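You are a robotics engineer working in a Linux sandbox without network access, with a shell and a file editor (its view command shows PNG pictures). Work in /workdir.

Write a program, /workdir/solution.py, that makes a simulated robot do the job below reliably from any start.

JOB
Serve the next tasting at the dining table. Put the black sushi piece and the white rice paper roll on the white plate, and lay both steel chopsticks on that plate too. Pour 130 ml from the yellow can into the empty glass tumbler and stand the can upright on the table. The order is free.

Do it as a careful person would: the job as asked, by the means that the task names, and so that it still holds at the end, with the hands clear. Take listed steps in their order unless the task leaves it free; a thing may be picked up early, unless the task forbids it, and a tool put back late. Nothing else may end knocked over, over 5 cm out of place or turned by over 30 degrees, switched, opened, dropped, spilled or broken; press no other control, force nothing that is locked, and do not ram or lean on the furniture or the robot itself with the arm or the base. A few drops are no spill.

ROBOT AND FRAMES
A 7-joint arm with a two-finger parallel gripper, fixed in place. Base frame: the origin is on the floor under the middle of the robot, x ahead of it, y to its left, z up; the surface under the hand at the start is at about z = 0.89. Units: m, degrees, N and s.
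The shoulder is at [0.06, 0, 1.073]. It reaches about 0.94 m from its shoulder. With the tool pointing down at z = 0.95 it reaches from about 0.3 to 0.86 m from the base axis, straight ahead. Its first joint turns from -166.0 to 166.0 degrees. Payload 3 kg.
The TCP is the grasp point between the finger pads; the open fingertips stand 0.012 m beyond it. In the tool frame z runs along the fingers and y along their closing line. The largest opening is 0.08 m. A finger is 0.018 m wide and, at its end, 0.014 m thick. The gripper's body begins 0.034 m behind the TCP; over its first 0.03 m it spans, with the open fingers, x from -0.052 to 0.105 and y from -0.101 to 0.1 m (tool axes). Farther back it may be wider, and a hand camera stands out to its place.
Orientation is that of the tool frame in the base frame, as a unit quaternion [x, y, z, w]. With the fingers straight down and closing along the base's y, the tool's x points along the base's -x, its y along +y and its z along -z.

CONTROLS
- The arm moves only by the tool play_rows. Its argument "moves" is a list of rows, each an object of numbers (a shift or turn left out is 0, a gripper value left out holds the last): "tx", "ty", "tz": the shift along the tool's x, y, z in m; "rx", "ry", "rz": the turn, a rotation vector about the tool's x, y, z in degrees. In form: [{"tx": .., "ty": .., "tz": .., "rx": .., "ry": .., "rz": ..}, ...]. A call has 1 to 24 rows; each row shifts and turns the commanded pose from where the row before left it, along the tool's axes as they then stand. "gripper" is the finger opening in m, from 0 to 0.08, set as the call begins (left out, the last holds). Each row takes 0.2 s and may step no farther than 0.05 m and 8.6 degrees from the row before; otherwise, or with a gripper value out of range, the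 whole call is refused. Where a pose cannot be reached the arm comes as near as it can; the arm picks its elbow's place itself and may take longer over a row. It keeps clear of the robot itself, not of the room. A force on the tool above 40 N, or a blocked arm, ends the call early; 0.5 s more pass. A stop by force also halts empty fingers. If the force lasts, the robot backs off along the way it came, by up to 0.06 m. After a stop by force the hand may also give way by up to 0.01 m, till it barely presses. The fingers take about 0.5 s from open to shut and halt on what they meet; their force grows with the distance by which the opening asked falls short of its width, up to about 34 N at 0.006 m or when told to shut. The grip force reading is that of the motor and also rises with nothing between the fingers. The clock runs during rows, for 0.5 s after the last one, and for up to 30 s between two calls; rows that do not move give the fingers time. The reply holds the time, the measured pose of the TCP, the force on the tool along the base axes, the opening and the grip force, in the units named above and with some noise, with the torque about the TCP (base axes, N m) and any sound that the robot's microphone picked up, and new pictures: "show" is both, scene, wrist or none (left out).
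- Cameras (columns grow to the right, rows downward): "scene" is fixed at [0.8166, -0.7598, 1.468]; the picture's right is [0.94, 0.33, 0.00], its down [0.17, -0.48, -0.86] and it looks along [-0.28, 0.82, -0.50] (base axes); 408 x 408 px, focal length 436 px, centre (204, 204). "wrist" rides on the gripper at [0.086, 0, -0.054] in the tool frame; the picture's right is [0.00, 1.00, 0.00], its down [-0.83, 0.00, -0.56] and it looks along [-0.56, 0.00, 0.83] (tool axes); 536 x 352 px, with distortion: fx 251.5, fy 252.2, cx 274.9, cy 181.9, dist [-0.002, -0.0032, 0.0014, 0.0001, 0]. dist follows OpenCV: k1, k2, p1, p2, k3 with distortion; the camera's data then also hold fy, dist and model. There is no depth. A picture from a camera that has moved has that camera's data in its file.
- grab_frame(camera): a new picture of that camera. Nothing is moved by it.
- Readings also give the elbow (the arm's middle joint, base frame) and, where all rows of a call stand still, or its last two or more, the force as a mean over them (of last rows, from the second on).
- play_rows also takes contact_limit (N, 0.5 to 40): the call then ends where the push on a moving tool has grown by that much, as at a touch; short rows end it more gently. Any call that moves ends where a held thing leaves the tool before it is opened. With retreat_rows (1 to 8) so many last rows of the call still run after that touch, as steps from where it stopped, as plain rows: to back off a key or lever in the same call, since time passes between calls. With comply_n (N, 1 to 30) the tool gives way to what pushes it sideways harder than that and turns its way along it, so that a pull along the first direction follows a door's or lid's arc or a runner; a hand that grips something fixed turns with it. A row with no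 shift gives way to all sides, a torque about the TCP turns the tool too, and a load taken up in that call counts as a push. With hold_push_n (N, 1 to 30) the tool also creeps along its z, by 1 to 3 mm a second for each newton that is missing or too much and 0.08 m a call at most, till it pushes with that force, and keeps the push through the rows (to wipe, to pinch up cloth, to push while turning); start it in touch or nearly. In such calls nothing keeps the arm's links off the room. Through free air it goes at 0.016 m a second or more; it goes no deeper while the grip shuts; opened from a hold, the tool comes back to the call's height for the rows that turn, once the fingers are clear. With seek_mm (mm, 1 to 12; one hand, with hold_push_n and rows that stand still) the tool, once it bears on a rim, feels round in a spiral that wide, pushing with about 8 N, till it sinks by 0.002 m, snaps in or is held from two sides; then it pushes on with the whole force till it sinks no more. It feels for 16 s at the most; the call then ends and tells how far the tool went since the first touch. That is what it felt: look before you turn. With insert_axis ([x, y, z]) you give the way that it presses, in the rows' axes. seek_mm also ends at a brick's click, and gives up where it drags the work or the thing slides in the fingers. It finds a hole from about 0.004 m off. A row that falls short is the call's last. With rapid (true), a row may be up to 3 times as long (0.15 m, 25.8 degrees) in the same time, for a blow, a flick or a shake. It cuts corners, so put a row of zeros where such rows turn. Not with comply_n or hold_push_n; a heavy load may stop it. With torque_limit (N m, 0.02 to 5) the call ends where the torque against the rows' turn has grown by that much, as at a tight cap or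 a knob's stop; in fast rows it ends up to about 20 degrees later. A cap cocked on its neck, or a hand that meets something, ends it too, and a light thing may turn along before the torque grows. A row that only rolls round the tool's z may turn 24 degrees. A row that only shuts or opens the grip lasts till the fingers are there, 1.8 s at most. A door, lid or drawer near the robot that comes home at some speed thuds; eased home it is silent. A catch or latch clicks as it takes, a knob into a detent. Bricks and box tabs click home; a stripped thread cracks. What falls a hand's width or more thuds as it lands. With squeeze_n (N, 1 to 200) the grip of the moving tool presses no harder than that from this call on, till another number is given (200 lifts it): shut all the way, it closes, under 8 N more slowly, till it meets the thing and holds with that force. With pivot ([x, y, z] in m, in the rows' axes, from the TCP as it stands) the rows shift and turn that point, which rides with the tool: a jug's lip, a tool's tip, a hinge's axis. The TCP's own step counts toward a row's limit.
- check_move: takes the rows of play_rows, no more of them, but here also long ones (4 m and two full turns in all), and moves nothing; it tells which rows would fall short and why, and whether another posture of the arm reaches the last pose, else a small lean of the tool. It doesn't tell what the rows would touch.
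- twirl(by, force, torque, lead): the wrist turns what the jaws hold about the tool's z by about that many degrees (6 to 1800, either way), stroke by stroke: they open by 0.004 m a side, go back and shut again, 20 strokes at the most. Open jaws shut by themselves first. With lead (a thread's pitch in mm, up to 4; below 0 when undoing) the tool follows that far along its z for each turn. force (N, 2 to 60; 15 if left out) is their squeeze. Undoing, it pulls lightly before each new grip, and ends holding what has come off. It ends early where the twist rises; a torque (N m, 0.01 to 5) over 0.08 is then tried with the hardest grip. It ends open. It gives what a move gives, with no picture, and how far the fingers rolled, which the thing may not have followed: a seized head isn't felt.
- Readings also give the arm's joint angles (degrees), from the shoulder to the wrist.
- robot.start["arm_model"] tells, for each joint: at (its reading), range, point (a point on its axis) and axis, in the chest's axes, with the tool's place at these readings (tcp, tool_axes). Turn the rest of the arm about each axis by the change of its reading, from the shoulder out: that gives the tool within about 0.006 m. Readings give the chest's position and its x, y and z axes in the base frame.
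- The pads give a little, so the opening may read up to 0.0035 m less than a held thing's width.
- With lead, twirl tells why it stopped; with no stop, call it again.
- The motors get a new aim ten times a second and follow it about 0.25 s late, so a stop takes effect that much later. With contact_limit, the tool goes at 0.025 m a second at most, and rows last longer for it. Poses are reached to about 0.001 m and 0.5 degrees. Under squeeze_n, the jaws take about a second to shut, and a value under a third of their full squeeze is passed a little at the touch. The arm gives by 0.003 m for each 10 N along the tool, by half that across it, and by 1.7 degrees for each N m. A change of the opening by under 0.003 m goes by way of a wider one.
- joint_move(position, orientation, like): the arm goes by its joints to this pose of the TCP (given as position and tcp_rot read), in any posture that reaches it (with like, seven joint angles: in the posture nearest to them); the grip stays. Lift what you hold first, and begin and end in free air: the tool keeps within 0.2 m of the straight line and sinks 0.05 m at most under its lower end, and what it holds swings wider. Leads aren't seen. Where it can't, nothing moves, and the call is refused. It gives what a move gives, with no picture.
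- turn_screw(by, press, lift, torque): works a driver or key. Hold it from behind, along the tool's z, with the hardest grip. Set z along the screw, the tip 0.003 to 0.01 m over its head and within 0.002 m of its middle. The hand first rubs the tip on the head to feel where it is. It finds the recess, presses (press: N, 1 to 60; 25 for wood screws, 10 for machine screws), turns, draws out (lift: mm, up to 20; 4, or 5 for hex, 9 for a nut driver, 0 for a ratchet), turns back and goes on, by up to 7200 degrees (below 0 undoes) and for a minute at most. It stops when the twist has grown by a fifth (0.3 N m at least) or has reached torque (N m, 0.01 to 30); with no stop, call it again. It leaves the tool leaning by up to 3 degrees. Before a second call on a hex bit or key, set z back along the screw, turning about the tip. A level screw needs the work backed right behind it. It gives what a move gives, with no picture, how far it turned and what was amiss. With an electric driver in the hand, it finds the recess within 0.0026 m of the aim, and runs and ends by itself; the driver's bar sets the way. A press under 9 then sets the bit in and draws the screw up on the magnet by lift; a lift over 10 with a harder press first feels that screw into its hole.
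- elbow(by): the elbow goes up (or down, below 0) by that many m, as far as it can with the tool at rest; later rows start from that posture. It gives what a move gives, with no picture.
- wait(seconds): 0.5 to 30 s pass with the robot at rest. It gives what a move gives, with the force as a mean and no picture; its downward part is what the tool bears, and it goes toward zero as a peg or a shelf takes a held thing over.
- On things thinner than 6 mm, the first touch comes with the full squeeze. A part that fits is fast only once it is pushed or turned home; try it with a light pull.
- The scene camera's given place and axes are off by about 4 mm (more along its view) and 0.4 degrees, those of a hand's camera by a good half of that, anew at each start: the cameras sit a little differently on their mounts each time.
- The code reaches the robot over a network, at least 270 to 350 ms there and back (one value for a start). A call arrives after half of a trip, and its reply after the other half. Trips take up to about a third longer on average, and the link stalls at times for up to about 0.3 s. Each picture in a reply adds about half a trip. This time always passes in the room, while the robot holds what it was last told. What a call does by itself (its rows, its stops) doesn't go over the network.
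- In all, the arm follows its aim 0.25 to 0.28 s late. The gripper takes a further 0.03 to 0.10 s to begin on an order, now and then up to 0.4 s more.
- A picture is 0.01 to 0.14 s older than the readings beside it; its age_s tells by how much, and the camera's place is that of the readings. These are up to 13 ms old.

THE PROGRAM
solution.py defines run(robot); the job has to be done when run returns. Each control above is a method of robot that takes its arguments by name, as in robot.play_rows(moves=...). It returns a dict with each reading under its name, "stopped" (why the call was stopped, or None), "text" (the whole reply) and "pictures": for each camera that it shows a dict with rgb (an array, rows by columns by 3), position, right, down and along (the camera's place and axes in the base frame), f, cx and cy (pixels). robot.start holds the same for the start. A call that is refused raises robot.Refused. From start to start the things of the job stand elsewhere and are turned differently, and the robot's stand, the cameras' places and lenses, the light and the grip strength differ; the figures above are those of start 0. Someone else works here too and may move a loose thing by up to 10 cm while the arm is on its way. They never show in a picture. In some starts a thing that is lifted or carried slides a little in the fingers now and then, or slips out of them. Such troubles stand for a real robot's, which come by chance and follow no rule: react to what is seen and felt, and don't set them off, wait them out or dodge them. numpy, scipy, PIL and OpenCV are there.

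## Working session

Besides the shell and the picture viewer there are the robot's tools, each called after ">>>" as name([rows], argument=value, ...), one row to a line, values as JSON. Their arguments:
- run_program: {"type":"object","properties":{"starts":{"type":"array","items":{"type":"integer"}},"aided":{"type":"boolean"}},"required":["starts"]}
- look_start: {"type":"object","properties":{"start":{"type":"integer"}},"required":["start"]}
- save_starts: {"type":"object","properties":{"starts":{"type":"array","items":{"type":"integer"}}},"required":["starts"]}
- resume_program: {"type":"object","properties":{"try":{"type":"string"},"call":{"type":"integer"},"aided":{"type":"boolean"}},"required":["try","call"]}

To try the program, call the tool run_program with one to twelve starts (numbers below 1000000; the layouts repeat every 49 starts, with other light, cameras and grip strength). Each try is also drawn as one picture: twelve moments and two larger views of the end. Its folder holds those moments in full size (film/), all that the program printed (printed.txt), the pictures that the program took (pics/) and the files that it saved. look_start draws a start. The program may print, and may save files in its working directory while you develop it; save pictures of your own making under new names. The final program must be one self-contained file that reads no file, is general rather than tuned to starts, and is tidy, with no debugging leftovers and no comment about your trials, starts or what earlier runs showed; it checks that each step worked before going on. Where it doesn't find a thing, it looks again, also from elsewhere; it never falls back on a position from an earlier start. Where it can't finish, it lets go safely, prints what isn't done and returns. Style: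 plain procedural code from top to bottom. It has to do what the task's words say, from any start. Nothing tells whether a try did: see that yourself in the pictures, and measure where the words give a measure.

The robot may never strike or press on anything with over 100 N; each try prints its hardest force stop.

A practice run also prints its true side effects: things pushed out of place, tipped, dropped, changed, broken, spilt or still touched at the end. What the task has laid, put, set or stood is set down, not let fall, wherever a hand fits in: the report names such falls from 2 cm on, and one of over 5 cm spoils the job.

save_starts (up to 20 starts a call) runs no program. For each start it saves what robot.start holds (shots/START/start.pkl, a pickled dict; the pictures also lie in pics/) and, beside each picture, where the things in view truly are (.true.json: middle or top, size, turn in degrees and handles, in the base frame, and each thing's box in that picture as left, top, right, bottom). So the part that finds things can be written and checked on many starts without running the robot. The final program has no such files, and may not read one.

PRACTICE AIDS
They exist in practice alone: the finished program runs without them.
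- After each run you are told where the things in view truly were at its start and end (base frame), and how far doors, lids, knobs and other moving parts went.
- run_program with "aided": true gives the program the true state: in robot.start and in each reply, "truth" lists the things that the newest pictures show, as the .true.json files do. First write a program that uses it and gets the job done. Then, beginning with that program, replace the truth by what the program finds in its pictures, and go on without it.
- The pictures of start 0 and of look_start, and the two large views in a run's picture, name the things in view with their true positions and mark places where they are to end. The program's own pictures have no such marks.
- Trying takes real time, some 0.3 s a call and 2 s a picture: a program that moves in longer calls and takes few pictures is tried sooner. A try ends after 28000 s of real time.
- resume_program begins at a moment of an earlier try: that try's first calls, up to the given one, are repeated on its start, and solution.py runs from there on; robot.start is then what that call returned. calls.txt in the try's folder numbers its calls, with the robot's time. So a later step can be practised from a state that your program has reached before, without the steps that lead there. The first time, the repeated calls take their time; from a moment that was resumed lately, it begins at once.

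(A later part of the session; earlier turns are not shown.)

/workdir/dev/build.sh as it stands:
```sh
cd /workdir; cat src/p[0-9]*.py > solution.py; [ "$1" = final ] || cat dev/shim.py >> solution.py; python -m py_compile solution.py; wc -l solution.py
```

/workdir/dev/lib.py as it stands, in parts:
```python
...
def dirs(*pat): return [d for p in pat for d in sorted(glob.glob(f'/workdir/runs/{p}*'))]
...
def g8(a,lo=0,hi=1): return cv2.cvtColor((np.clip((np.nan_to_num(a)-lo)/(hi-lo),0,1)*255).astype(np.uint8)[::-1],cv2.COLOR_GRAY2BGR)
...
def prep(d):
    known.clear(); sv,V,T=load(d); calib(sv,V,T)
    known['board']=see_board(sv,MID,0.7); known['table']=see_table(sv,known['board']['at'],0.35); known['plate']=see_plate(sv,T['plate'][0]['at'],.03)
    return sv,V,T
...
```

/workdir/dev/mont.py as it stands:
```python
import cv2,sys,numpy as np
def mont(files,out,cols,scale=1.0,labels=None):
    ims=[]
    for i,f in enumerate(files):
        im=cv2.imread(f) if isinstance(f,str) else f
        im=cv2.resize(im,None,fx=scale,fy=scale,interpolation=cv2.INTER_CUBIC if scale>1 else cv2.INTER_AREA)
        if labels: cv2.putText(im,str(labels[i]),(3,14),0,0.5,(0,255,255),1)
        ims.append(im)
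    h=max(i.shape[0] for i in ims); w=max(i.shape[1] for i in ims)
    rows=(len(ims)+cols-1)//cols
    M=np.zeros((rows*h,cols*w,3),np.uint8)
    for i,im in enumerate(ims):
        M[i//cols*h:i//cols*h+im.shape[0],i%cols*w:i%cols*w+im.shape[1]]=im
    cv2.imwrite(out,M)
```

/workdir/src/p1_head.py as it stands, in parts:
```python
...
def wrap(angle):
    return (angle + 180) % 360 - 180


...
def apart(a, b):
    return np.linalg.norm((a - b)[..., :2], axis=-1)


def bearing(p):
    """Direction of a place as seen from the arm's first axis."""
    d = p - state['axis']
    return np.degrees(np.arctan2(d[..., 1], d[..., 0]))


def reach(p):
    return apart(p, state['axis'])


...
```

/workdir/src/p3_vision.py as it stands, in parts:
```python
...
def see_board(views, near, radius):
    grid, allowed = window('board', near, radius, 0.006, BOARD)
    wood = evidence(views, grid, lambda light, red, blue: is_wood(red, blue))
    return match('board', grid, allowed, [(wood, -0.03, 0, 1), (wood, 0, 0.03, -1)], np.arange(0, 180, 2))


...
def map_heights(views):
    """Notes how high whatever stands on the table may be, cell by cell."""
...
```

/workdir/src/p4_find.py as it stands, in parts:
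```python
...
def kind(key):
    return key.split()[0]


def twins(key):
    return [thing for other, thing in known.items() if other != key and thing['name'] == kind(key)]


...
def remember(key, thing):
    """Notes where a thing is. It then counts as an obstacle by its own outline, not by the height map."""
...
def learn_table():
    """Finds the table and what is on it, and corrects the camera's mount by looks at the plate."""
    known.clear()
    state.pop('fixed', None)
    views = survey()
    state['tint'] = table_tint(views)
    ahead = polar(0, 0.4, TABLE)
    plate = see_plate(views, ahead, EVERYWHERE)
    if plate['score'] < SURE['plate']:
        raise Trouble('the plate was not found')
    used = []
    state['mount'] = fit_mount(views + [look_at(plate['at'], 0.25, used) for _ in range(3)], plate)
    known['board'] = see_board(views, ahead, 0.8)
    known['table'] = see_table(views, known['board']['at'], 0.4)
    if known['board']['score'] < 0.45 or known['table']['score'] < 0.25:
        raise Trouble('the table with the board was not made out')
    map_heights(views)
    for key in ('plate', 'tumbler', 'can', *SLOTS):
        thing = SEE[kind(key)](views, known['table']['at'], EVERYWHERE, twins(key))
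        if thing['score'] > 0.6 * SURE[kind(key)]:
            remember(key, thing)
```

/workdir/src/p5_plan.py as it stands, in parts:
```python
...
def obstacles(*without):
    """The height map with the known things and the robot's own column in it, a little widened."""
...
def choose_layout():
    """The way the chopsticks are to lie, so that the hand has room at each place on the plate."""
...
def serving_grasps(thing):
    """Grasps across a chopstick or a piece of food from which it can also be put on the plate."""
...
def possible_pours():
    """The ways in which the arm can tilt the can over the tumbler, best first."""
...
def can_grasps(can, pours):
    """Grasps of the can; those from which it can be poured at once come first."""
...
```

```bash
cd /workdir; cat src/p6_steps.py; cat dev/lib.py
```

```text
# ---------------------------------------------------------------- handling

def check_unmoved(thing):
    """A last look from just before the grasp."""
    name, view = thing['name'], photograph()
    seen = SEE[name]([view], thing['at'], 0.04, twins(thing['key']))
    shift = seen['at'] - thing['at']
    if name == 'chopstick':
        shift = shift @ direction(thing['yaw'] + 90) * direction(thing['yaw'] + 90)
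    turned = name in ('chopstick', 'roll') and abs(wrap(2 * (seen['yaw'] - thing['yaw']))) > 24
    allowed = {'can': 0.004, 'sushi': 0.014}.get(name, 0.009)
    if seen['score'] < 0.55 * SURE[name] or np.linalg.norm(shift[:2]) > allowed or turned:
        raise Trouble(f'the {name} is not where it was')
    return view


def pick(thing, grasps):
    """Takes a thing with the first grasp that the arm can make, and lifts it a little."""
    name = thing['name']
    opening, squeeze, least, most = GRIP[name]
    for grasp, joints, _ in grasps[:6]:
        _, lifted, before, over = approach(grasp)
        if jump(over, joints) and can_follow([before, grasp, lifted]):
            break
    else:
        raise Trouble(f'the {name} is out of reach')
    follow([before], 0.015)
    check_unmoved(thing)
    set_fingers(opening, squeeze_n=squeeze)
    p, axes = grasp
    near = p + 0.006 * UP if name == 'chopstick' else p
    if follow([(near, axes)], 0.004, contact_limit=2) and np.linalg.norm(pose()[0] - near) > (0.016 if name == 'chopstick' else 0.006):
        state['blocked'].append(grasp)
        raise Trouble(f'the hand met something on its way to the {name}')
    if name == 'chopstick':
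        lower_to_touch(p[2] - 0.002, 0.02, 2)
        follow([(pose()[0] + 0.0007 * UP, axes)])
    width = set_fingers(0, squeeze_n=squeeze)
    if not least < width < most:
        set_fingers(opening)
        raise Trouble(f'the fingers did not get hold of the {name}')
    p, axes = pose()
    state['held'] = dict(thing, grasp=(p, axes), width=width, points=(body_points(thing) - p) @ axes, slide=np.zeros(3))
    if name == 'can':
        state['held']['view'] = photograph()
    follow([(p + 0.018 * UP, axes)], 0.005)


def carry(goals, onward=None):
    """Takes the held thing to a place over the first goal that it can reach, and tells which that is."""
    for i, goal in enumerate(goals[:12]):
        way = route(goal)
        if can_follow(way + (onward[i] if onward else [])):
            follow(way[:1], 0.012)
            follow(way[1:])
            return i
    raise Trouble(f"there is no way to carry the {state['held']['name']} there")


def set_down(z):
    """Lowers the held thing until it is borne, lets it go and draws the hand back."""
    held = state['held']
    lower_to_touch(z, 0.026 if held['name'] == 'can' else 0.016, 1.5)
    release()


def release():
    held, state['held'] = state['held'], None
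    set_fingers(state['reply']['gripper_width'] + {'can': 0.03, 'chopstick': 0.009}.get(held['name'], 0.014))
    p, axes = pose()
    follow([(p - 0.03 * axes[:, 2], axes)], 0.008)
    rise()
    set_fingers(0.08)


def stand_can(pours=()):
    options = standing_poses(pours)
    goal, can = options[carry([goal for goal, _ in options])]
    remember('can', can)
    set_down(goal[0][2])


def recover():
    """After trouble: what is still in the hand is set down safely, and the open hand goes up."""
    held = state['held']
    if held:
        try:
            if held['name'] == 'can':
                stand_can()
            else:
                carry([held['grasp']])
                set_down(held['grasp'][0][2])
        except Trouble:
            pass
    if state['held']:
        p, axes = pose()
        follow([(at_height(p, TABLE), axes)], 0.003, contact_limit=2)
        known[held['key']]['at'] = at_height(p, held['at'][2])
        release()
    rise()
    set_fingers(0.08)


# ---------------------------------------------------------------- the job

def serve(key):
    """Puts one thing on its place on the plate."""
    locate('plate')
    if 'layout' not in state:
        state['layout'] = choose_layout()
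    thing = locate(key)
    if is_on_plate(thing) and key in state['laid']:
        return
    pick(thing, serving_grasps(thing))
    for _ in range(3):
        goals = slot_poses(key, thing, state['held']['grasp'], state['layout'])
        cost = cramp(solve(goals)[1]) + crowding(obstacles(key), goals) + [abs(heading(*g) - heading(*pose())) / 400 for g in goals]
        goals = [goals[i] for i in np.argsort(cost)]
        goal = goals[carry(goals)]
        plate = see_plate([photograph()], known['plate']['at'], NEARBY)
        if plate['score'] < 0.5 * SURE['plate']:
            raise Trouble('the plate is not where it was')
        if apart(plate['at'], known['plate']['at']) < 0.005:
            break
        remember('plate', plate)
    remember(key, dict(thing, at=plate['at'] + spin(state['layout']) @ np.r_[SLOTS[key], 0], yaw=state['layout']))
    set_down(goal[0][2])
    state['laid'].add(key)
    if not is_on_plate(locate(key)):
        raise Trouble(f'the {kind(key)} did not stay on the plate')


def tilt_can(pour, start, end, step):
    tilts = np.linspace(start, end, 2 + int(abs(end - start) / step))
    follow([pour_pose(pour, tilt, state['held']['slide']) for tilt in tilts[1:]])


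def check_tumbler(tolerance):
    """Looks past the held can at the tumbler and tells whether it is still where it was."""
    tumbler = see_tumbler([photograph()], known['tumbler']['at'], NEARBY)
    if tumbler['score'] < 0.6 * SURE['tumbler']:
        raise Trouble('the tumbler is not where it was')
    shift = apart(tumbler['at'], known['tumbler']['at'])
    remember('tumbler', tumbler)
    return shift < tolerance


def pour_portion(pour):
    """Tilts the can in steps and weighs it after each, the longer the nearer the portion is."""
    tilt, poured = 48, 0
    tilt_can(pour, 0, tilt, 3)
    try:
        if 'full' not in state:
            state['full'] = weigh(90)
        else:
            poured = (weigh(60) - state['full']) / NEWTON_PER_ML
        if not check_tumbler(0.006):
            raise Trouble('the tumbler is not where it was')
        while poured < PORTION - 2.5:
            if tilt >= 97:
                raise Trouble('the can gives no more')
            missing = PORTION - poured
            step = 14 if tilt < 60 and missing > 100 else min(0.8 * missing / ML_PER_DEGREE, 4)
            tilt, before = min(tilt + step, 97), tilt
            tilt_can(pour, before, tilt, 0.6)
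            weigh(3)
            poured = (weigh(8) - state['full']) / NEWTON_PER_ML
            if poured > PORTION - 45:
                poured = (weigh(30) - state['full']) / NEWTON_PER_ML
            if poured > PORTION - 12:
                poured = (poured + 2 * (weigh(60) - state['full']) / NEWTON_PER_ML) / 3
        state['poured'] = poured
    finally:
        if state['held']:
            tilt_can(pour, tilt, 0, 3)


def serve_drink():
    """Pours the portion. A can whose hole faces the wrong way is first stood down turned and taken anew."""
    for _ in range(4):
        locate('tumbler')
        pours = possible_pours()
        if not pours:
            raise Trouble('the can cannot be tilted over the tumbler')
        can = locate('can')
        pick(can, can_grasps(can, pours))
        axes = state['held']['grasp'][1]
        offset = can['opening'] - np.degrees(np.arctan2(axes[1, 2], axes[0, 2]))
        fitting = pours_for(pours, offset) if abs(axes[2, 2] + np.sin(np.radians(CAN_PITCH))) < 0.03 else []
        while fitting:
            pour = fitting[carry([pour_pose(pour, 0) for pour in fitting],
                                 [[pour_pose(pour, tilt) for tilt in range(5, 96, 10)] for pour in fitting])]
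            state['held']['slide'] = see_slide(photograph()) @ axes
            if np.linalg.norm(state['held']['slide']) > 0.013:
                break
            if check_tumbler(0.006):
                pour_portion(pour)
                stand_can()
                return
            pours = possible_pours()
            fitting = pours_for(pours, offset)
        stand_can(pours)
    raise Trouble('the can could not be held for pouring')


def attempt(step, *arguments):
    """Tries a step a few times, setting things right in between. Gives the last trouble, or None once it has worked."""
    trouble = None
    for _ in range(5):
        try:
            recover()
            step(*arguments)
            return None
        except Trouble as error:
            trouble = error
            print(f'Trouble: {trouble}.')
    return trouble


def finish_drink():
    if 'poured' not in state:
        serve_drink()
    locate('can')


def run(robot):
    state.update(robot=robot, reply=robot.start, held=None, mount=np.zeros(6), blocked=[], laid=set())
    learn_arm(robot.start)
    if attempt(learn_table):
        print('Nothing is done: the table could not be made out.')
        return
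    for key in SLOTS:
        attempt(serve, key)
    undone = {'pouring and standing the can down': attempt(finish_drink)}
    for key in SLOTS:
        undone[f'putting {key} on the plate'] = attempt(serve, key)
    attempt(rise)
    for step, trouble in undone.items():
        if trouble:
            print(f'Not done: {step} ({trouble}).')
    if 'poured' in state:
        print(f"Poured {state['poured']:.0f} ml by weight.")
import pickle,glob,sys,time,os
sys.path.insert(0,'/workdir/dev')
for f in sorted(glob.glob('/workdir/src/p[0-9]*.py')): exec(compile(open(f).read(),f,'exec'))
from mont import mont
np.set_printoptions(precision=4,suppress=True,linewidth=200)
START=pickle.load(open('/workdir/shots/0/start.pkl','rb')); learn_arm(START); state.update(blocked=[],held=None,reply=START)
NAMES={'steel chopstick':'chopstick','side plate':'plate','sushi piece':'sushi','rice paper roll':'roll','sparkling water can':'can','tumbler':'tumbler','bamboo serving board':'board'}
def load(d,w=0.08):
    state['mount']=np.zeros(6)
    L=pickle.load(open(d+'/log.pkl','rb')); V=[];T={}
    for tag,pic,(p,R),tr in L:
        if 'dist' not in pic: continue
        V.append((NAMES.get(tag,tag),make_view(pic,[p+f@R.T for f in finger_points(w)])))
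        for t in tr or []:
            if t['name'] in NAMES:
                l=T.setdefault(NAMES[t['name']],[]); c=np.array(t['centre'])
                if all(np.linalg.norm(c-o['at'])>0.01 for o in l): l.append(dict(t,at=c))
    sv=[v for t,v in V if t=='survey']
    state['tint']=table_tint(sv or [v for t,v in V])
    return sv,V,T
def dirs(*pat): return [d for p in pat for d in sorted(glob.glob(f'/workdir/runs/{p}*'))]
def u8(view,grid): return np.nan_to_num(cv2.remap(view['rgb'],project(view,grid),None,cv2.INTER_CUBIC,borderValue=(0,0,0))).clip(0,255).astype(np.uint8)[::-1,:,::-1].copy()
def g8(a,lo=0,hi=1): return cv2.cvtColor((np.clip((np.nan_to_num(a)-lo)/(hi-lo),0,1)*255).astype(np.uint8)[::-1],cv2.COLOR_GRAY2BGR)
def calib(sv,V,T):
    state['mount']=fit_mount(sv+[v for t,v in V if t=='plate'],see_plate(sv,T['plate'][0]['at'],0.03))
MID=np.array([.45,0.05,0])
def prep(d):
    known.clear(); sv,V,T=load(d); calib(sv,V,T)
    known['board']=see_board(sv,MID,0.7); known['table']=see_table(sv,known['board']['at'],0.35); known['plate']=see_plate(sv,T['plate'][0]['at'],.03)
    return sv,V,T
def err(r,T,n):
    o=min(T[n],key=lambda o:np.linalg.norm((r['at']-o['at'])[:2])); return np.linalg.norm((r['at']-o['at'])[:2])*1000,o
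def draw(v,r,col=(0,255,0),name=None):
    g=level_grid(r['at'],OUTLINE[r['name']][0]+.025,(OUTLINE[r['name']][0]+.025)/65,r['at'][2]); im=u8(v,g)
    d=distance_to(dict(r,name=name or r['name']),g)[::-1]; im[abs(d)<(g[0,1,0]-g[0,0,0])*.5]=col
    return im
```

```bash
cd /workdir; bash dev/build.sh; ls runs | tail -5; cat dev/mont.py; ls runs/008* | head -30
```

```text
1193 solution.py
008_start19
008_start20
008_start21
008_start22
008_start9
import cv2,sys,numpy as np
def mont(files,out,cols,scale=1.0,labels=None):
    ims=[]
    for i,f in enumerate(files):
        im=cv2.imread(f) if isinstance(f,str) else f
        im=cv2.resize(im,None,fx=scale,fy=scale,interpolation=cv2.INTER_CUBIC if scale>1 else cv2.INTER_AREA)
        if labels: cv2.putText(im,str(labels[i]),(3,14),0,0.5,(0,255,255),1)
        ims.append(im)
    h=max(i.shape[0] for i in ims); w=max(i.shape[1] for i in ims)
    rows=(len(ims)+cols-1)//cols
    M=np.zeros((rows*h,cols*w,3),np.uint8)
    for i,im in enumerate(ims):
        M[i//cols*h:i//cols*h+im.shape[0],i%cols*w:i%cols*w+im.shape[1]]=im
    cv2.imwrite(out,M)
runs/008_start0:
calls.txt
film
film.png
log.pkl
log.txt
pics
printed.txt
solution.py

runs/008_start12:
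calls.txt
film
film.png
log.pkl
log.txt
pics
printed.txt
solution.py

runs/008_start14:
calls.txt
film
film.png
log.pkl
log.txt
pics
printed.txt
solution.py
```

>>> run_program(starts=[0,1,2], aided=true)

```text
start 0: the program crashed; ended at 35 s after 24 calls; force stops 0; side effects: none; picture: runs/009_start0/film.png
truly, at the start (base frame, m): steel chopstick middle [0.653, -0.121, 0.893], turned -135.0 degrees; side plate middle [0.375, 0.103, 0.9], turned -51.0 degrees; steel chopstick middle [0.738, -0.213, 0.893], turned -21.0 degrees; sushi piece middle [0.692, 0.149, 0.958]; rice paper roll middle [0.794, 0.274, 0.966]; sparkling water can middle [0.501, 0.562, 0.95], turned -130.0 degrees; tumbler middle [0.165, 0.487, 0.936], turned 109.0 degrees; pickled cabbage bit middle [0.547, 0.267, 0.95], turned -45.0 degrees; ring pull middle [0.495, 0.555, 1.012], turned to 16.0 degrees (shut 0.0, open 80.0); pickled cabbage bit middle [0.595, 0.212, 0.949], turned -45.0 degrees; teaspoon middle [0.385, 0.428, 0.897], turned 51.0 degrees; courgette lasagne middle [0.632, 0.422, 0.963]; nut cheese crumb middle [0.659, 0.336, 0.951], turned -45.0 degrees; steel fork middle [0.602, 0.492, 0.955], turned 34.0 degrees; brown paper liner middle [0.653, 0.418, 0.945]
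truly, at the end (base frame, m): steel chopstick middle [0.653, -0.121, 0.893], turned -135.0 degrees; side plate middle [0.375, 0.103, 0.9], turned -51.0 degrees; steel chopstick middle [0.738, -0.213, 0.893], turned -21.0 degrees; sushi piece middle [0.692, 0.149, 0.958]; rice paper roll middle [0.794, 0.274, 0.966]; sparkling water can middle [0.501, 0.562, 0.95], turned -130.0 degrees; tumbler middle [0.165, 0.487, 0.936], turned 109.0 degrees; pickled cabbage bit middle [0.547, 0.267, 0.95], turned -45.0 degrees; pickled cabbage bit middle [0.595, 0.212, 0.949], turned -45.0 degrees; teaspoon middle [0.385, 0.428, 0.897], turned 51.0 degrees; pickled cabbage bit middle [0.614, 0.205, 0.948], turned -45.0 degrees; courgette lasagne middle [0.632, 0.422, 0.963]
truly, parts that move: ring pull turns from 0 (shut) to 80 (open) degrees: 16 at the start, 16 to 16 on the way, 16 at the end; dessert takeaway box left flap turns from 0 (shut) to 100 (open) degrees: 88 at the start, 88 to 88 on the way, 88 at the end; dessert takeaway box front flap turns from 0 (shut) to 100 (open) degrees: 100 at the start, 100 to 100 on the way, 100 at the end
Traceback (most recent call last):
  File "solution.py", line 1191, in run
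    try: _run(robot)
         ~~~~^^^^^^^
  File "solution.py", line 1136, in run
    if attempt(learn_table):
       ~~~~~~~^^^^^^^^^^^^^
  File "solution.py", line 1119, in attempt
    step(*arguments)
    ~~~~^^^^^^^^^^^^
  File "solution.py", line 1165, in g
    try: r = f(*a, **k)
             ~^^^^^^^^^
  File "solution.py", line 725, in learn_table
    remember(key, thing)
    ~~~~~~~~^^^^^^^^^^^^
  File "solution.py", line 636, in remember
    known[key] = dict(thing, key=key, foot=resting_height(thing['name'], thing['at']))
                                           ~~~~~~~~~~~~~~^^^^^^^^^^^^^^^^^^^^^^^^^^^^
  File "solution.py", line 459, in resting_height
    z = float(support(p))
              ~~~~~~~^^^
  File "solution.py", line 455, in support
    return np.where(distance_to(known['plate'], points) < 0, PLATE_FLOOR, z)
                                ~~~~~^^^^^^^^^
KeyError: 'plate'

start 1: the program crashed; ended at 34 s after 24 calls; force stops 0; side effects: none; picture: runs/009_start1/film.png
truly, at the start (base frame, m): steel chopstick middle [0.399, -0.674, 0.893], turned 25.0 degrees; side plate middle [0.318, -0.338, 0.9], turned -21.0 degrees; sushi piece middle [0.595, -0.434, 0.958]; rice paper roll middle [0.755, -0.418, 0.966]; sparkling water can middle [0.957, -0.097, 0.95], turned 171.0 degrees; tumbler middle [0.492, 0.101, 0.936], turned 72.0 degrees; pickled cabbage bit middle [0.576, -0.248, 0.95], turned -90.0 degrees; teaspoon middle [0.575, -0.02, 0.897], turned 6.0 degrees; courgette lasagne middle [0.745, -0.199, 0.963]; pickled cabbage bit middle [0.57, -0.321, 0.949], turned -90.0 degrees; steel fork middle [0.773, -0.128, 0.955], turned -11.0 degrees; pickled cabbage bit middle [0.579, -0.339, 0.948], turned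 -90.0 degrees; nut cheese crumb middle [0.703, -0.279, 0.951], turned -90.0 degrees; brown paper liner middle [0.757, -0.217, 0.945]; nut cheese crumb middle [0.73, -0.303, 0.948], turned -90.0 degrees; nut cheese crumb middle [0.755, -0.301, 0.949], turned -90.0 degrees
truly, at the end (base frame, m): steel chopstick middle [0.399, -0.674, 0.893], turned 25.0 degrees; side plate middle [0.318, -0.338, 0.9], turned -21.0 degrees; steel chopstick middle [0.248, -0.719, 0.893], turned -105.0 degrees; sushi piece middle [0.595, -0.434, 0.958]; rice paper roll middle [0.755, -0.418, 0.966]; sparkling water can middle [0.957, -0.097, 0.95], turned 171.0 degrees; tumbler middle [0.492, 0.101, 0.936], turned 72.0 degrees
truly, parts that move: dessert takeaway box left flap turns from 0 (shut) to 100 (open) degrees: 88 at the start, 88 to 88 on the way, 88 at the end; dessert takeaway box front flap turns from 0 (shut) to 100 (open) degrees: 100 at the start, 100 to 100 on the way, 100 at the end; dessert takeaway box back flap turns from 0 (shut) to 100 (open) degrees: 86 at the start, 86 to 86 on the way, 86 at the end
Traceback (most recent call last):
  File "solution.py", line 1191, in run
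    try: _run(robot)
         ~~~~^^^^^^^
  File "solution.py", line 1136, in run
    if attempt(learn_table):
       ~~~~~~~^^^^^^^^^^^^^
  File "solution.py", line 1119, in attempt
    step(*arguments)
    ~~~~^^^^^^^^^^^^
  File "solution.py", line 1165, in g
    try: r = f(*a, **k)
             ~^^^^^^^^^
  File "solution.py", line 725, in learn_table
    remember(key, thing)
    ~~~~~~~~^^^^^^^^^^^^
  File "solution.py", line 636, in remember
    known[key] = dict(thing, key=key, foot=resting_height(thing['name'], thing['at']))
                                           ~~~~~~~~~~~~~~^^^^^^^^^^^^^^^^^^^^^^^^^^^^
  File "solution.py", line 459, in resting_height
    z = float(support(p))
              ~~~~~~~^^^
  File "solution.py", line 455, in support
    return np.where(distance_to(known['plate'], points) < 0, PLATE_FLOOR, z)
                                ~~~~~^^^^^^^^^
KeyError: 'plate'

start 2: the program crashed; ended at 36 s after 24 calls; force stops 0; side effects: none; picture: runs/009_start2/film.png
truly, at the start (base frame, m): steel chopstick middle [0.301, -0.453, 0.893], turned -89.0 degrees; side plate middle [0.363, -0.165, 0.9], turned -115.0 degrees; steel chopstick middle [0.345, -0.679, 0.893], turned -57.0 degrees; sushi piece middle [0.645, -0.384, 0.958]; rice paper roll middle [0.805, -0.368, 0.966]; sparkling water can middle [0.83, 0.035, 0.95], turned -163.0 degrees; tumbler middle [0.324, 0.064, 0.936], turned -18.0 degrees; pickled cabbage bit middle [0.626, -0.198, 0.95], turned -90.0 degrees; pickled cabbage bit middle [0.62, -0.271, 0.949], turned -90.0 degrees
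truly, at the end (base frame, m): steel chopstick middle [0.301, -0.453, 0.893], turned -89.0 degrees; side plate middle [0.363, -0.165, 0.9], turned -115.0 degrees; steel chopstick middle [0.345, -0.679, 0.893], turned -57.0 degrees; sushi piece middle [0.645, -0.384, 0.958]; rice paper roll middle [0.805, -0.368, 0.966]; sparkling water can middle [0.83, 0.035, 0.95], turned -163.0 degrees; tumbler middle [0.324, 0.064, 0.936], turned -18.0 degrees
truly, parts that move: ring pull turns from 0 (shut) to 80 (open) degrees: 16 at the start, 16 to 16 on the way, 16 at the end; dessert takeaway box left flap turns from 0 (shut) to 100 (open) degrees: 88 at the start, 88 to 88 on the way, 88 at the end
Traceback (most recent call last):
  File "solution.py", line 1191, in run
    try: _run(robot)
         ~~~~^^^^^^^
  File "solution.py", line 1136, in run
    if attempt(learn_table):
       ~~~~~~~^^^^^^^^^^^^^
  File "solution.py", line 1119, in attempt
    step(*arguments)
    ~~~~^^^^^^^^^^^^
  File "solution.py", line 1165, in g
    try: r = f(*a, **k)
             ~^^^^^^^^^
  File "solution.py", line 725, in learn_table
    remember(key, thing)
    ~~~~~~~~^^^^^^^^^^^^
  File "solution.py", line 636, in remember
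    known[key] = dict(thing, key=key, foot=resting_height(thing['name'], thing['at']))
                                           ~~~~~~~~~~~~~~^^^^^^^^^^^^^^^^^^^^^^^^^^^^
  File "solution.py", line 459, in resting_height
    z = float(support(p))
              ~~~~~~~^^^
  File "solution.py", line 455, in support
    return np.where(distance_to(known['plate'], points) < 0, PLATE_FLOOR, z)
                                ~~~~~^^^^^^^^^
KeyError: 'plate'
```

```bash
cd /workdir; python - <<'E'
import re
f='src/p4_find.py'; s=open(f).read()
s=s.replace("""    known['board'] = see_board(views, ahead, 0.8)
""","""    known['plate'], known['board'] = plate, see_board(views, ahead, 0.8)
""")
open(f,'w').write(s)
E
cat > dev/t_plan.py <<'E'
exec(open('/workdir/dev/lib.py').read())
ims=[]
for d in dirs(*sys.argv[1:]):
    state.pop('fixed',None)
    sv,V,T=prep(d); t0=time.time(); map_heights(sv)
    for key in ('plate','tumbler','can',*SLOTS):
        remember(key,SEE[kind(key)](sv,known['table']['at'],EVERYWHERE,twins(key)))
    t1=time.time()
    state['layout']=choose_layout()
    out=[d[-7:],'t %.1f'%(t1-t0),'lay %.0f'%wrap(state['layout']-bearing(known['plate']['at']))]
    for key in SLOTS:
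        g=serving_grasps(known[key])
        out.append(f"{key[:2]} r{reach(known[key]['at']):.2f} n{len(g)} "+(f"c{g[0][2]:.1f} p{np.degrees(np.arcsin(-g[0][0][1][2,2])):.0f} s{1000*apart(g[0][0][0],known[key]['at']):.0f}" if g else ''))
    pours=possible_pours(); can=dict(known['can'],opening=0)
    g=can_grasps(can,pours)
    out.append(f"pours {len(pours)} c{pours[0]['cost']:.1f} can r{reach(can['at']):.2f} n{len(g)} "+(f"c{g[0][2]:.1f}" if g else '')+' t %.1f'%(time.time()-t1))
    print(' | '.join(out))
    ims.append(cv2.applyColorMap(g8(obstacles(),0.88,1.05),cv2.COLORMAP_JET))
mont(ims,'/workdir/dev/m1.png',4,1.6,[d[-7:] for d in dirs(*sys.argv[1:])])
E
python dev/t_plan.py 008
```

```text
_start0 | t 23.5 | lay -75 | ch r0.60 n108 c0.0 p90 s0 | ch r0.71 n80 c0.0 p90 s0 | su r0.65 n47 c0.7 p80 s0 | ro r0.78 n93 c1.1 p82 s0 | pours 135 c-0.6 can r0.71 n77 c-0.3 t 4.6
start12 | t 21.7 | lay -105 | ch r0.47 n94 c0.0 p90 s0 | ch r0.62 n100 c0.0 p90 s0 | su r0.69 n45 c0.0 p90 s0 | ro r0.83 n61 c1.9 p70 s0 | pours 97 c-0.4 can r0.76 n73 c-0.2 t 4.9
start14 | t 22.1 | lay -30 | ch r0.53 n108 c0.5 p80 s20 | ch r0.48 n102 c1.2 p80 s80 | su r0.62 n50 c0.7 p80 s0 | ro r0.76 n47 c2.1 p58 s12 | pours 95 c-0.4 can r0.82 n62 c-0.2 t 3.2
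start15 | t 22.6 | lay -90 | ch r0.73 n90 c0.0 p90 s0 | ch r0.52 n74 c0.0 p90 s0 | su r0.72 n40 c0.0 p90 s0 | ro r0.84 n50 c1.5 p72 s12 | pours 109 c-0.5 can r0.68 n80 c0.0 t 4.6
start16 | t 24.5 | lay -45 | ch r0.51 n108 c0.2 p90 s40 | ch r0.58 n106 c0.5 p80 s20 | su r0.62 n50 c0.7 p80 s0 | ro r0.76 n63 c1.3 p58 s0 | pours 43 c-0.3 can r0.86 n48 c0.0 t 5.0
start17 | t 22.2 | lay -90 | ch r0.79 n55 c0.0 p90 s0 | ch r0.56 n97 c0.0 p90 s0 | su r0.70 n43 c0.0 p90 s0 | ro r0.83 n59 c0.8 p80 s0 | pours 53 c-0.3 can r0.87 n46 c0.0 t 4.8
start18 | t 24.3 | lay -90 | ch r0.58 n99 c0.0 p90 s0 | ch r0.48 n101 c0.0 p90 s0 | su r0.66 n45 c0.0 p90 s0 | ro r0.81 n75 c1.9 p80 s0 | pours 129 c-0.6 can r0.83 n58 c-0.1 t 5.0
start19 | t 23.5 | lay -75 | ch r0.51 n108 c0.0 p90 s0 | ch r0.72 n80 c1.9 p62 s80 | su r0.69 n46 c0.8 p80 s0 | ro r0.81 n75 c2.5 p74 s0 | pours 97 c-0.5 can r0.92 n26 c-0.1 t 4.3
start20 | t 23.3 | lay -90 | ch r0.66 n108 c0.0 p90 s0 | ch r0.52 n90 c0.0 p90 s0 | su r0.69 n41 c0.2 p90 s0 | ro r0.83 n67 c2.1 p80 s0 | pours 118 c-0.5 can r0.65 n78 c-0.1 t 4.6
start21 | t 21.2 | lay -60 | ch r0.57 n104 c0.0 p90 s0 | ch r0.72 n90 c0.0 p90 s0 | su r0.70 n39 c0.1 p90 s0 | ro r0.83 n63 c2.4 p72 s0 | pours 28 c-0.2 can r0.74 n72 c0.2 t 4.3
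start22 | t 19.9 | lay 90 | ch r0.59 n105 c0.0 p90 s0 | ch r0.77 n62 c0.0 p90 s0 | su r0.74 n34 c0.0 p90 s0 | ro r0.89 n15 c3.1 p61 s0 | pours 80 c-0.4 can r0.69 n80 c-0.2 t 4.8
_start9 | t 22.3 | lay -105 | ch r0.59 n108 c0.0 p90 s0 | ch r0.88 n14 c104.2 p55 s0 | su r0.72 n42 c0.0 p90 s0 | ro r0.85 n48 c0.7 p72 s0 | pours 43 c-0.3 can r0.69 n80 c-0.0 t 4.4
```

View /workdir/dev/m1.png

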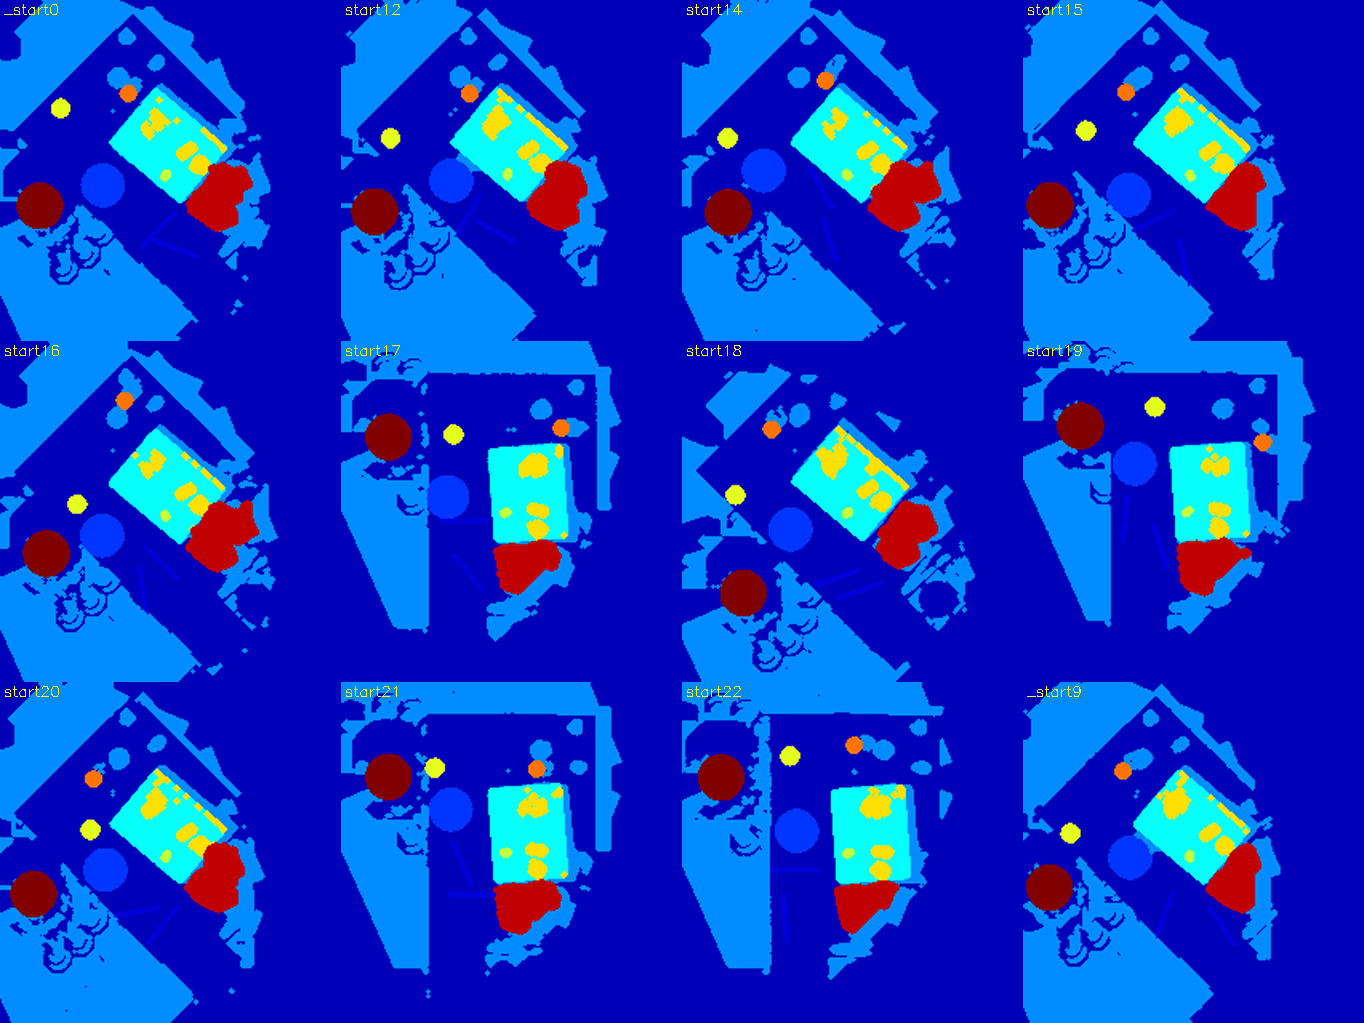

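```bash
cd /workdir; bash dev/build.sh
```

```text
1193 solution.py
```

>>> run_program(starts=[0,2], aided=true)

```text
start 0: the program crashed; ended at 88 s after 36 calls; force stops 0; side effects: none; picture: runs/010_start0/film.png
truly, at the start (base frame, m): steel chopstick middle [0.653, -0.121, 0.893], turned -135.0 degrees; side plate middle [0.375, 0.103, 0.9], turned -51.0 degrees; steel chopstick middle [0.738, -0.213, 0.893], turned -21.0 degrees; sushi piece middle [0.692, 0.149, 0.958]; rice paper roll middle [0.794, 0.274, 0.966]; sparkling water can middle [0.501, 0.562, 0.95], turned -130.0 degrees; tumbler middle [0.165, 0.487, 0.936], turned 109.0 degrees; pickled cabbage bit middle [0.547, 0.267, 0.95], turned -45.0 degrees; ring pull middle [0.495, 0.555, 1.012], turned to 16.0 degrees (shut 0.0, open 80.0); pickled cabbage bit middle [0.595, 0.212, 0.949], turned -45.0 degrees; teaspoon middle [0.385, 0.428, 0.897], turned 51.0 degrees; courgette lasagne middle [0.632, 0.422, 0.963]; nut cheese crumb middle [0.659, 0.336, 0.951], turned -45.0 degrees; steel fork middle [0.602, 0.492, 0.955], turned 34.0 degrees; brown paper liner middle [0.653, 0.418, 0.945]
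truly, at the end (base frame, m): steel chopstick middle [0.653, -0.121, 0.893], turned -135.0 degrees; side plate middle [0.375, 0.103, 0.9], turned -51.0 degrees; steel chopstick middle [0.738, -0.213, 0.893], turned -21.0 degrees; sushi piece middle [0.692, 0.149, 0.958]; rice paper roll middle [0.794, 0.274, 0.966]; tumbler middle [0.165, 0.487, 0.936], turned 109.0 degrees; dessert takeaway box front flap middle [0.874, -0.072, 0.982], turned to 100.0 degrees (shut 0.0, open 100.0); dessert takeaway box left flap middle [0.849, 0.037, 0.98], turned to 88.0 degrees (shut 0.0, open 100.0); dessert takeaway box middle [0.917, -0.013, 0.922], turned -36.0 degrees; pickled cabbage bit middle [0.614, 0.205, 0.948], turned -45.0 degrees; dessert takeaway box right flap middle [0.991, -0.066, 0.979], turned to 104.0 degrees (shut 0.0, open 100.0); dessert takeaway box back flap middle [0.956, 0.041, 0.982], turned to 86.0 degrees (shut 0.0, open 100.0); pickled cabbage bit middle [0.595, 0.212, 0.949], turned -45.0 degrees; pickled cabbage bit middle [0.765, 0.222, 0.951], turned -45.0 degrees; lasagne takeaway box front flap middle [0.995, 0.06, 0.982], turned to 84.0 degrees (shut 0.0, open 100.0); chocolate cookie sandwich middle [0.854, 0.207, 0.965]
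truly, parts that move: ring pull turns from 0 (shut) to 80 (open) degrees: 16 at the start, 16 to 16 on the way, 16 at the end; dessert takeaway box left flap turns from 0 (shut) to 100 (open) degrees: 88 at the start, 88 to 88 on the way, 88 at the end; dessert takeaway box front flap turns from 0 (shut) to 100 (open) degrees: 100 at the start, 100 to 100 on the way, 100 at the end; dessert takeaway box back flap turns from 0 (shut) to 100 (open) degrees: 86 at the start, 86 to 86 on the way, 86 at the end; dessert takeaway box right flap turns from 0 (shut) to 100 (open) degrees: 104 at the start, 104 to 104 on the way, 104 at the end; lasagne takeaway box left flap turns from 0 (shut) to 100 (open) degrees: 90 at the start, 90 to 90 on the way, 90 at the end; lasagne takeaway box front flap turns from 0 (shut) to 100 (open) degrees: 84 at the start, 84 to 84 on the way, 84 at the end
Traceback (most recent call last):
  File "solution.py", line 1191, in run
    try: _run(robot)
         ~~~~^^^^^^^
  File "solution.py", line 1140, in run
    attempt(serve, key)
    ~~~~~~~^^^^^^^^^^^^
  File "solution.py", line 1119, in attempt
    step(*arguments)
    ~~~~^^^^^^^^^^^^
  File "solution.py", line 1165, in g
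    try: r = f(*a, **k)
             ~^^^^^^^^^
  File "solution.py", line 1021, in serve
    pick(thing, serving_grasps(thing))
    ~~~~^^^^^^^^^^^^^^^^^^^^^^^^^^^^^^
  File "solution.py", line 1165, in g
    try: r = f(*a, **k)
             ~^^^^^^^^^
  File "solution.py", line 930, in pick
    if jump(over, joints) and can_follow([before, grasp, lifted]):
                              ~~~~~~~~~~^^^^^^^^^^^^^^^^^^^^^^^^^
  File "solution.py", line 234, in can_follow
    return not call('check_move', moves=rows_along(some, np.inf, np.inf))['would fall short']
               ~~~~^^^^^^^^^^^^^^^^^^^^^^^^^^^^^^^^^^^^^^^^^^^^^^^^^^^^^^
  File "solution.py", line 1184, in call
    if control == 'check_move' and r['would fall short']: _say('CHECK', r['text'][:200].replace('\n', ' '))
                                   ~^^^^^^^^^^^^^^^^^^^^
KeyError: 'would fall short'

start 2: the program crashed; ended at 83 s after 36 calls; force stops 0; side effects: none; picture: runs/010_start2/film.png
truly, at the start (base frame, m): steel chopstick middle [0.301, -0.453, 0.893], turned -89.0 degrees; side plate middle [0.363, -0.165, 0.9], turned -115.0 degrees; steel chopstick middle [0.345, -0.679, 0.893], turned -57.0 degrees; sushi piece middle [0.645, -0.384, 0.958]; rice paper roll middle [0.805, -0.368, 0.966]; sparkling water can middle [0.83, 0.035, 0.95], turned -163.0 degrees; tumbler middle [0.324, 0.064, 0.936], turned -18.0 degrees; pickled cabbage bit middle [0.626, -0.198, 0.95], turned -90.0 degrees; pickled cabbage bit middle [0.62, -0.271, 0.949], turned -90.0 degrees
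truly, at the end (base frame, m): steel chopstick middle [0.301, -0.453, 0.893], turned -89.0 degrees; side plate middle [0.363, -0.165, 0.9], turned -115.0 degrees; steel chopstick middle [0.345, -0.679, 0.893], turned -57.0 degrees; sushi piece middle [0.645, -0.384, 0.958]; rice paper roll middle [0.805, -0.368, 0.966]; sparkling water can middle [0.83, 0.035, 0.95], turned -163.0 degrees; tumbler middle [0.324, 0.064, 0.936], turned -18.0 degrees; dessert takeaway box front flap middle [0.617, -0.669, 0.982], turned to 100.0 degrees (shut 0.0, open 100.0); dessert takeaway box left flap middle [0.676, -0.575, 0.98], turned to 88.0 degrees (shut 0.0, open 100.0)
truly, parts that move: ring pull turns from 0 (shut) to 80 (open) degrees: 16 at the start, 16 to 16 on the way, 16 at the end; dessert takeaway box left flap turns from 0 (shut) to 100 (open) degrees: 88 at the start, 88 to 88 on the way, 88 at the end; dessert takeaway box front flap turns from 0 (shut) to 100 (open) degrees: 100 at the start, 100 to 100 on the way, 100 at the end
Traceback (most recent call last):
  File "solution.py", line 1191, in run
    try: _run(robot)
         ~~~~^^^^^^^
  File "solution.py", line 1140, in run
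    attempt(serve, key)
    ~~~~~~~^^^^^^^^^^^^
  File "solution.py", line 1119, in attempt
    step(*arguments)
    ~~~~^^^^^^^^^^^^
  File "solution.py", line 1165, in g
    try: r = f(*a, **k)
             ~^^^^^^^^^
  File "solution.py", line 1021, in serve
    pick(thing, serving_grasps(thing))
    ~~~~^^^^^^^^^^^^^^^^^^^^^^^^^^^^^^
  File "solution.py", line 1165, in g
    try: r = f(*a, **k)
             ~^^^^^^^^^
  File "solution.py", line 930, in pick
    if jump(over, joints) and can_follow([before, grasp, lifted]):
                              ~~~~~~~~~~^^^^^^^^^^^^^^^^^^^^^^^^^
  File "solution.py", line 234, in can_follow
    return not call('check_move', moves=rows_along(some, np.inf, np.inf))['would fall short']
               ~~~~^^^^^^^^^^^^^^^^^^^^^^^^^^^^^^^^^^^^^^^^^^^^^^^^^^^^^^
  File "solution.py", line 1184, in call
    if control == 'check_move' and r['would fall short']: _say('CHECK', r['text'][:200].replace('\n', ' '))
                                   ~^^^^^^^^^^^^^^^^^^^^
KeyError: 'would fall short'
```

```bash
cd /workdir; tail -4 runs/010_start0/calls.txt | cut -c1-600; cat runs/010_start0/log.txt; grep -rn "fall short" runs/00*/{log.txt,printed.txt} dev/*.py 2>/dev/null | cut -c1-300 | head -5
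cat > solution.py <<'E'
def run(robot):
    for m in ([dict(tz=0.05)], [dict(tz=0.05), dict(tx=-0.9), dict(tx=0.5)], [dict(rz=170), dict(rz=100)], [dict(rz=-170)], [dict(tx=-0.47)],[dict(tx=0.35, ty=-0.28)], [{}]):
        r = robot.check_move(moves=m)
        print(m, {k: v for k, v in r.items() if k != 'pictures'})
E
```

```text
33 79.2 s joint_move
34 79.6 s grab_frame
35 87.8 s joint_move
36 88.2 s check_move
  24.2    see_plate [8v n7] plate [0.3777 0.101 ] yaw 0 sc 0.55
  36.3    see_plate [1v n10] plate [0.3758 0.1049] yaw 0 sc 0.40
  36.3    see_plate [1v n10] plate [0.3777 0.1025] yaw 0 sc 0.59
  36.3    see_plate [1v n10] plate [0.3787 0.1015] yaw 0 sc 0.63
  36.3    see_plate [1v n10] plate [0.3778 0.1007] yaw 0 sc 0.63
  36.3    see_plate [1v n10] plate [0.3779 0.0982] yaw 0 sc 0.52
  36.3    see_plate [1v n10] plate [0.3749 0.0987] yaw 0 sc 0.27
  36.3    see_plate [1v n10] plate [0.3738 0.1   ] yaw 0 sc 0.32
  36.3    see_plate [1v n10] plate [0.3742 0.0977] yaw 0 sc 0.14
  36.3    see_plate [1v n10] plate [0.3734 0.0979] yaw 0 sc 0.59
  36.3    see_plate [1v n10] plate [0.3705 0.1039] yaw 0 sc 0.57
  36.3    see_plate [1v n10] plate [0.3791 0.1006] yaw 0 sc 0.57
  36.3    see_plate [8v n10] plate [0.3751 0.1023] yaw 0 sc 0.63
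  36.3    see_tumbler [8v n10] tumbler [0.1645 0.4878] yaw 0 sc 0.59
  36.3    see_can [8v n10] can [0.5013 0.5626] yaw 0 sc 0.45
  36.3    see_chopstick [8v n10] chopstick [ 0.6525 -0.1217] yaw 46 sc 0.69
  36.3    see_chopstick [8v n10] chopstick [ 0.7367 -0.2112] yaw 159 sc 0.54
  36.3    see_sushi [8v n10] sushi [0.689  0.1546] yaw 60 sc 0.99
  36.3    see_roll [8v n10] roll [0.7964 0.2746] yaw 35 sc 0.99
  36.3 learn_table -> None [0.3176 0.1952 1.116 ] 0.08
  71.5    see_plate [2v n12] plate [0.375  0.1027] yaw 0 sc 0.66
  71.5 locate plate -> plate [0.375  0.1027] yaw 0 sc 0.66 [0.4693 0.1636 1.1158] 0.08
  71.5 choose_layout -> 303.06445028168554 [0.4693 0.1636 1.1158] 0.08
  79.2    see_chopstick [2v n14] chopstick [ 0.6524 -0.1198] yaw 45 sc 0.82
  79.2 locate chopstick 1 -> chopstick 1 [ 0.6524 -0.1198] yaw 45 sc 0.82 [ 0.5819 -0.0587  1.1198] 0.08
  79.2 serving_grasps 107 ([0.652, -0.12, 0.904], 90, 56, 0.0)
runs/003_start0/printed.txt:103:{'stopped': None, 'text': 'would fall short: row 1 (row 1: the arm is stretched; short by 0.281 m and 0.0 degrees; no clear posture reaches the last pose from here)', 'would fall short': 'row 1 (row 1: the arm is stretched; short by 0.281 m and 0.0 degrees; no clear p
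dev/shim.py:35:    if control == 'check_move' and r['would fall short']: _say('CHECK', r['text'][:200].replace('\n', ' '))
```

>>> run_program(starts=[0], aided=true)

```text
start 0: the program ran to its end; ended at 3 s after 7 calls; force stops 0; side effects: none; picture: runs/011_start0/film.png
truly, at the start (base frame, m): steel chopstick middle [0.653, -0.121, 0.893], turned -135.0 degrees; side plate middle [0.375, 0.103, 0.9], turned -51.0 degrees; steel chopstick middle [0.738, -0.213, 0.893], turned -21.0 degrees; sushi piece middle [0.692, 0.149, 0.958]; rice paper roll middle [0.794, 0.274, 0.966]; sparkling water can middle [0.501, 0.562, 0.95], turned -130.0 degrees; tumbler middle [0.165, 0.487, 0.936], turned 109.0 degrees; pickled cabbage bit middle [0.547, 0.267, 0.95], turned -45.0 degrees; ring pull middle [0.495, 0.555, 1.012], turned to 16.0 degrees (shut 0.0, open 80.0); pickled cabbage bit middle [0.595, 0.212, 0.949], turned -45.0 degrees; teaspoon middle [0.385, 0.428, 0.897], turned 51.0 degrees; courgette lasagne middle [0.632, 0.422, 0.963]; nut cheese crumb middle [0.659, 0.336, 0.951], turned -45.0 degrees; steel fork middle [0.602, 0.492, 0.955], turned 34.0 degrees; brown paper liner middle [0.653, 0.418, 0.945]
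truly, at the end (base frame, m): steel chopstick middle [0.653, -0.121, 0.893], turned -135.0 degrees; side plate middle [0.375, 0.103, 0.9], turned -51.0 degrees; steel chopstick middle [0.738, -0.213, 0.893], turned -21.0 degrees; sushi piece middle [0.692, 0.149, 0.958]; rice paper roll middle [0.794, 0.274, 0.966]; sparkling water can middle [0.501, 0.562, 0.95], turned -130.0 degrees; tumbler middle [0.165, 0.487, 0.936], turned 109.0 degrees; pickled cabbage bit middle [0.547, 0.267, 0.95], turned -45.0 degrees; ring pull middle [0.495, 0.555, 1.012], turned to 16.0 degrees (shut 0.0, open 80.0); pickled cabbage bit middle [0.595, 0.212, 0.949], turned -45.0 degrees; teaspoon middle [0.385, 0.428, 0.897], turned 51.0 degrees; courgette lasagne middle [0.632, 0.422, 0.963]; nut cheese crumb middle [0.659, 0.336, 0.951], turned -45.0 degrees; steel fork middle [0.602, 0.492, 0.955], turned 34.0 degrees; brown paper liner middle [0.653, 0.418, 0.945]
truly, parts that move: ring pull turns from 0 (shut) to 80 (open) degrees: 16 at the start, 16 to 16 on the way, 16 at the end
, 'top_z': 0.946}]}
[{}] {'stopped': None, 'text': 'every row is in reach', 'every row is in reach': '', 'truth': [{'name': 'steel chopstick', 'centre': [0.653, -0.121, 0.893], 'size': [0.23, 0.006, 0.005], 'yaw': -135.0, 'tilt': 0, 'foot_top_z': [0.89, 0.895]}, {'name': 'side plate', 'centre': [0.375, 0.103, 0.9], 'size': [0.2, 0.197, 0.02], 'yaw': -51.0, 'tilt': 0, 'foot_top_z': [0.89, 0.91]}, {'name': 'steel chopstick', 'centre': [0.738, -0.213, 0.893], 'size': [0.23, 0.006, 0.005], 'yaw': -21.0, 'tilt': 0, 'foot_top_z': [0.89, 0.895]}, {'name': 'sushi piece', 'centre': [0.692, 0.149, 0.958], 'corners': [[0.698, 0.166, 0.959], [0.679, 0.162, 0.969], [0.686, 0.134, 0.966], [0.701, 0.13, 0.956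]], 'top_z': 0.976}, {'name': 'rice paper roll', 'centre': [0.794, 0.274, 0.966], 'corners': [[0.812, 0.313, 0.964], [0.749, 0.27, 0.963], [0.764, 0.231, 0.962], [0.836, 0.278, 0.959]], 'top_z': 0.992}, {'name': 'sparkling water can', 'centre': [0.501, 0.562, 0.95], 'size': [0.066, 0.064, 0.12], 'yaw': -130.0, 'tilt': 0, 'foot_top_z': [0.89, 1.01]}, {'name': 'tumbler', 'centre': [0.165, 0.487, 0.936], 'size': [0.08, 0.078, 0.092], 'yaw': 109.0, 'tilt': 0, 'foot_top_z': [0.89, 0.982]}, {'name': 'pickled cabbage bit', 'centre': [0.547, 0.267, 0.95], 'size': [0.016, 0.024, 0.009], 'yaw': -45.0, 'tilt': 0, 'foot_top_z': [0.945, 0.954]}, {'name': 'ring pull', 'centre': [0.495, 0.555, 1.012], 'moves': 'turns', 'axis': [-0.76, 0.65, 0.0], 'pivot': [0.501, 0.562, 1.009], 'now': 16.0, 'shut_open': [0.0, 80.0]}, {'name': 'pickled cabbage bit', 'centre': [0.595, 0.212, 0.949], 'size': [0.011, 0.01, 0.008], 'yaw': -45.0, 'tilt': 0, 'foot_top_z': [0.945, 0.953]}, {'name': 'teaspoon', 'centre': [0.385, 0.428, 0.897], 'size': [0.14, 0.029, 0.014], 'yaw': 51.0, 'tilt': 0, 'foot_top_z': [0.89, 0.904], 'handles': [[0.373, 0.413, 0.897]]}, {'name': 'courgette lasagne', 'centre': [0.632, 0.422, 0.963], 'corners': [[0.69, 0.421, 0.974], [0.626, 0.485, 0.951], [0.579, 0.41, 0.946], [0.627, 0.353, 0.951]], 'top_z': 0.989}, {'name': 'nut cheese crumb', 'centre': [0.659, 0.336, 0.951], 'size': [0.018, 0.016, 0.011], 'yaw': -45.0, 'tilt': 0, 'foot_top_z': [0.945, 0.956]}, {'name': 'steel fork', 'centre': [0.602, 0.492, 0.955], 'size': [0.185, 0.026, 0.02], 'yaw': 34.0, 'tilt': 2, 'foot_top_z': [0.944, 0.966]}, {'name': 'brown paper liner', 'centre': [0.653, 0.418, 0.945], 'corners': [[0.776, 0.435, 0.945], [0.636, 0.541, 0.945], [0.531, 0.401, 0.945], [0.67, 0.295, 0.945]], 'top_z': 0.946}]}
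```

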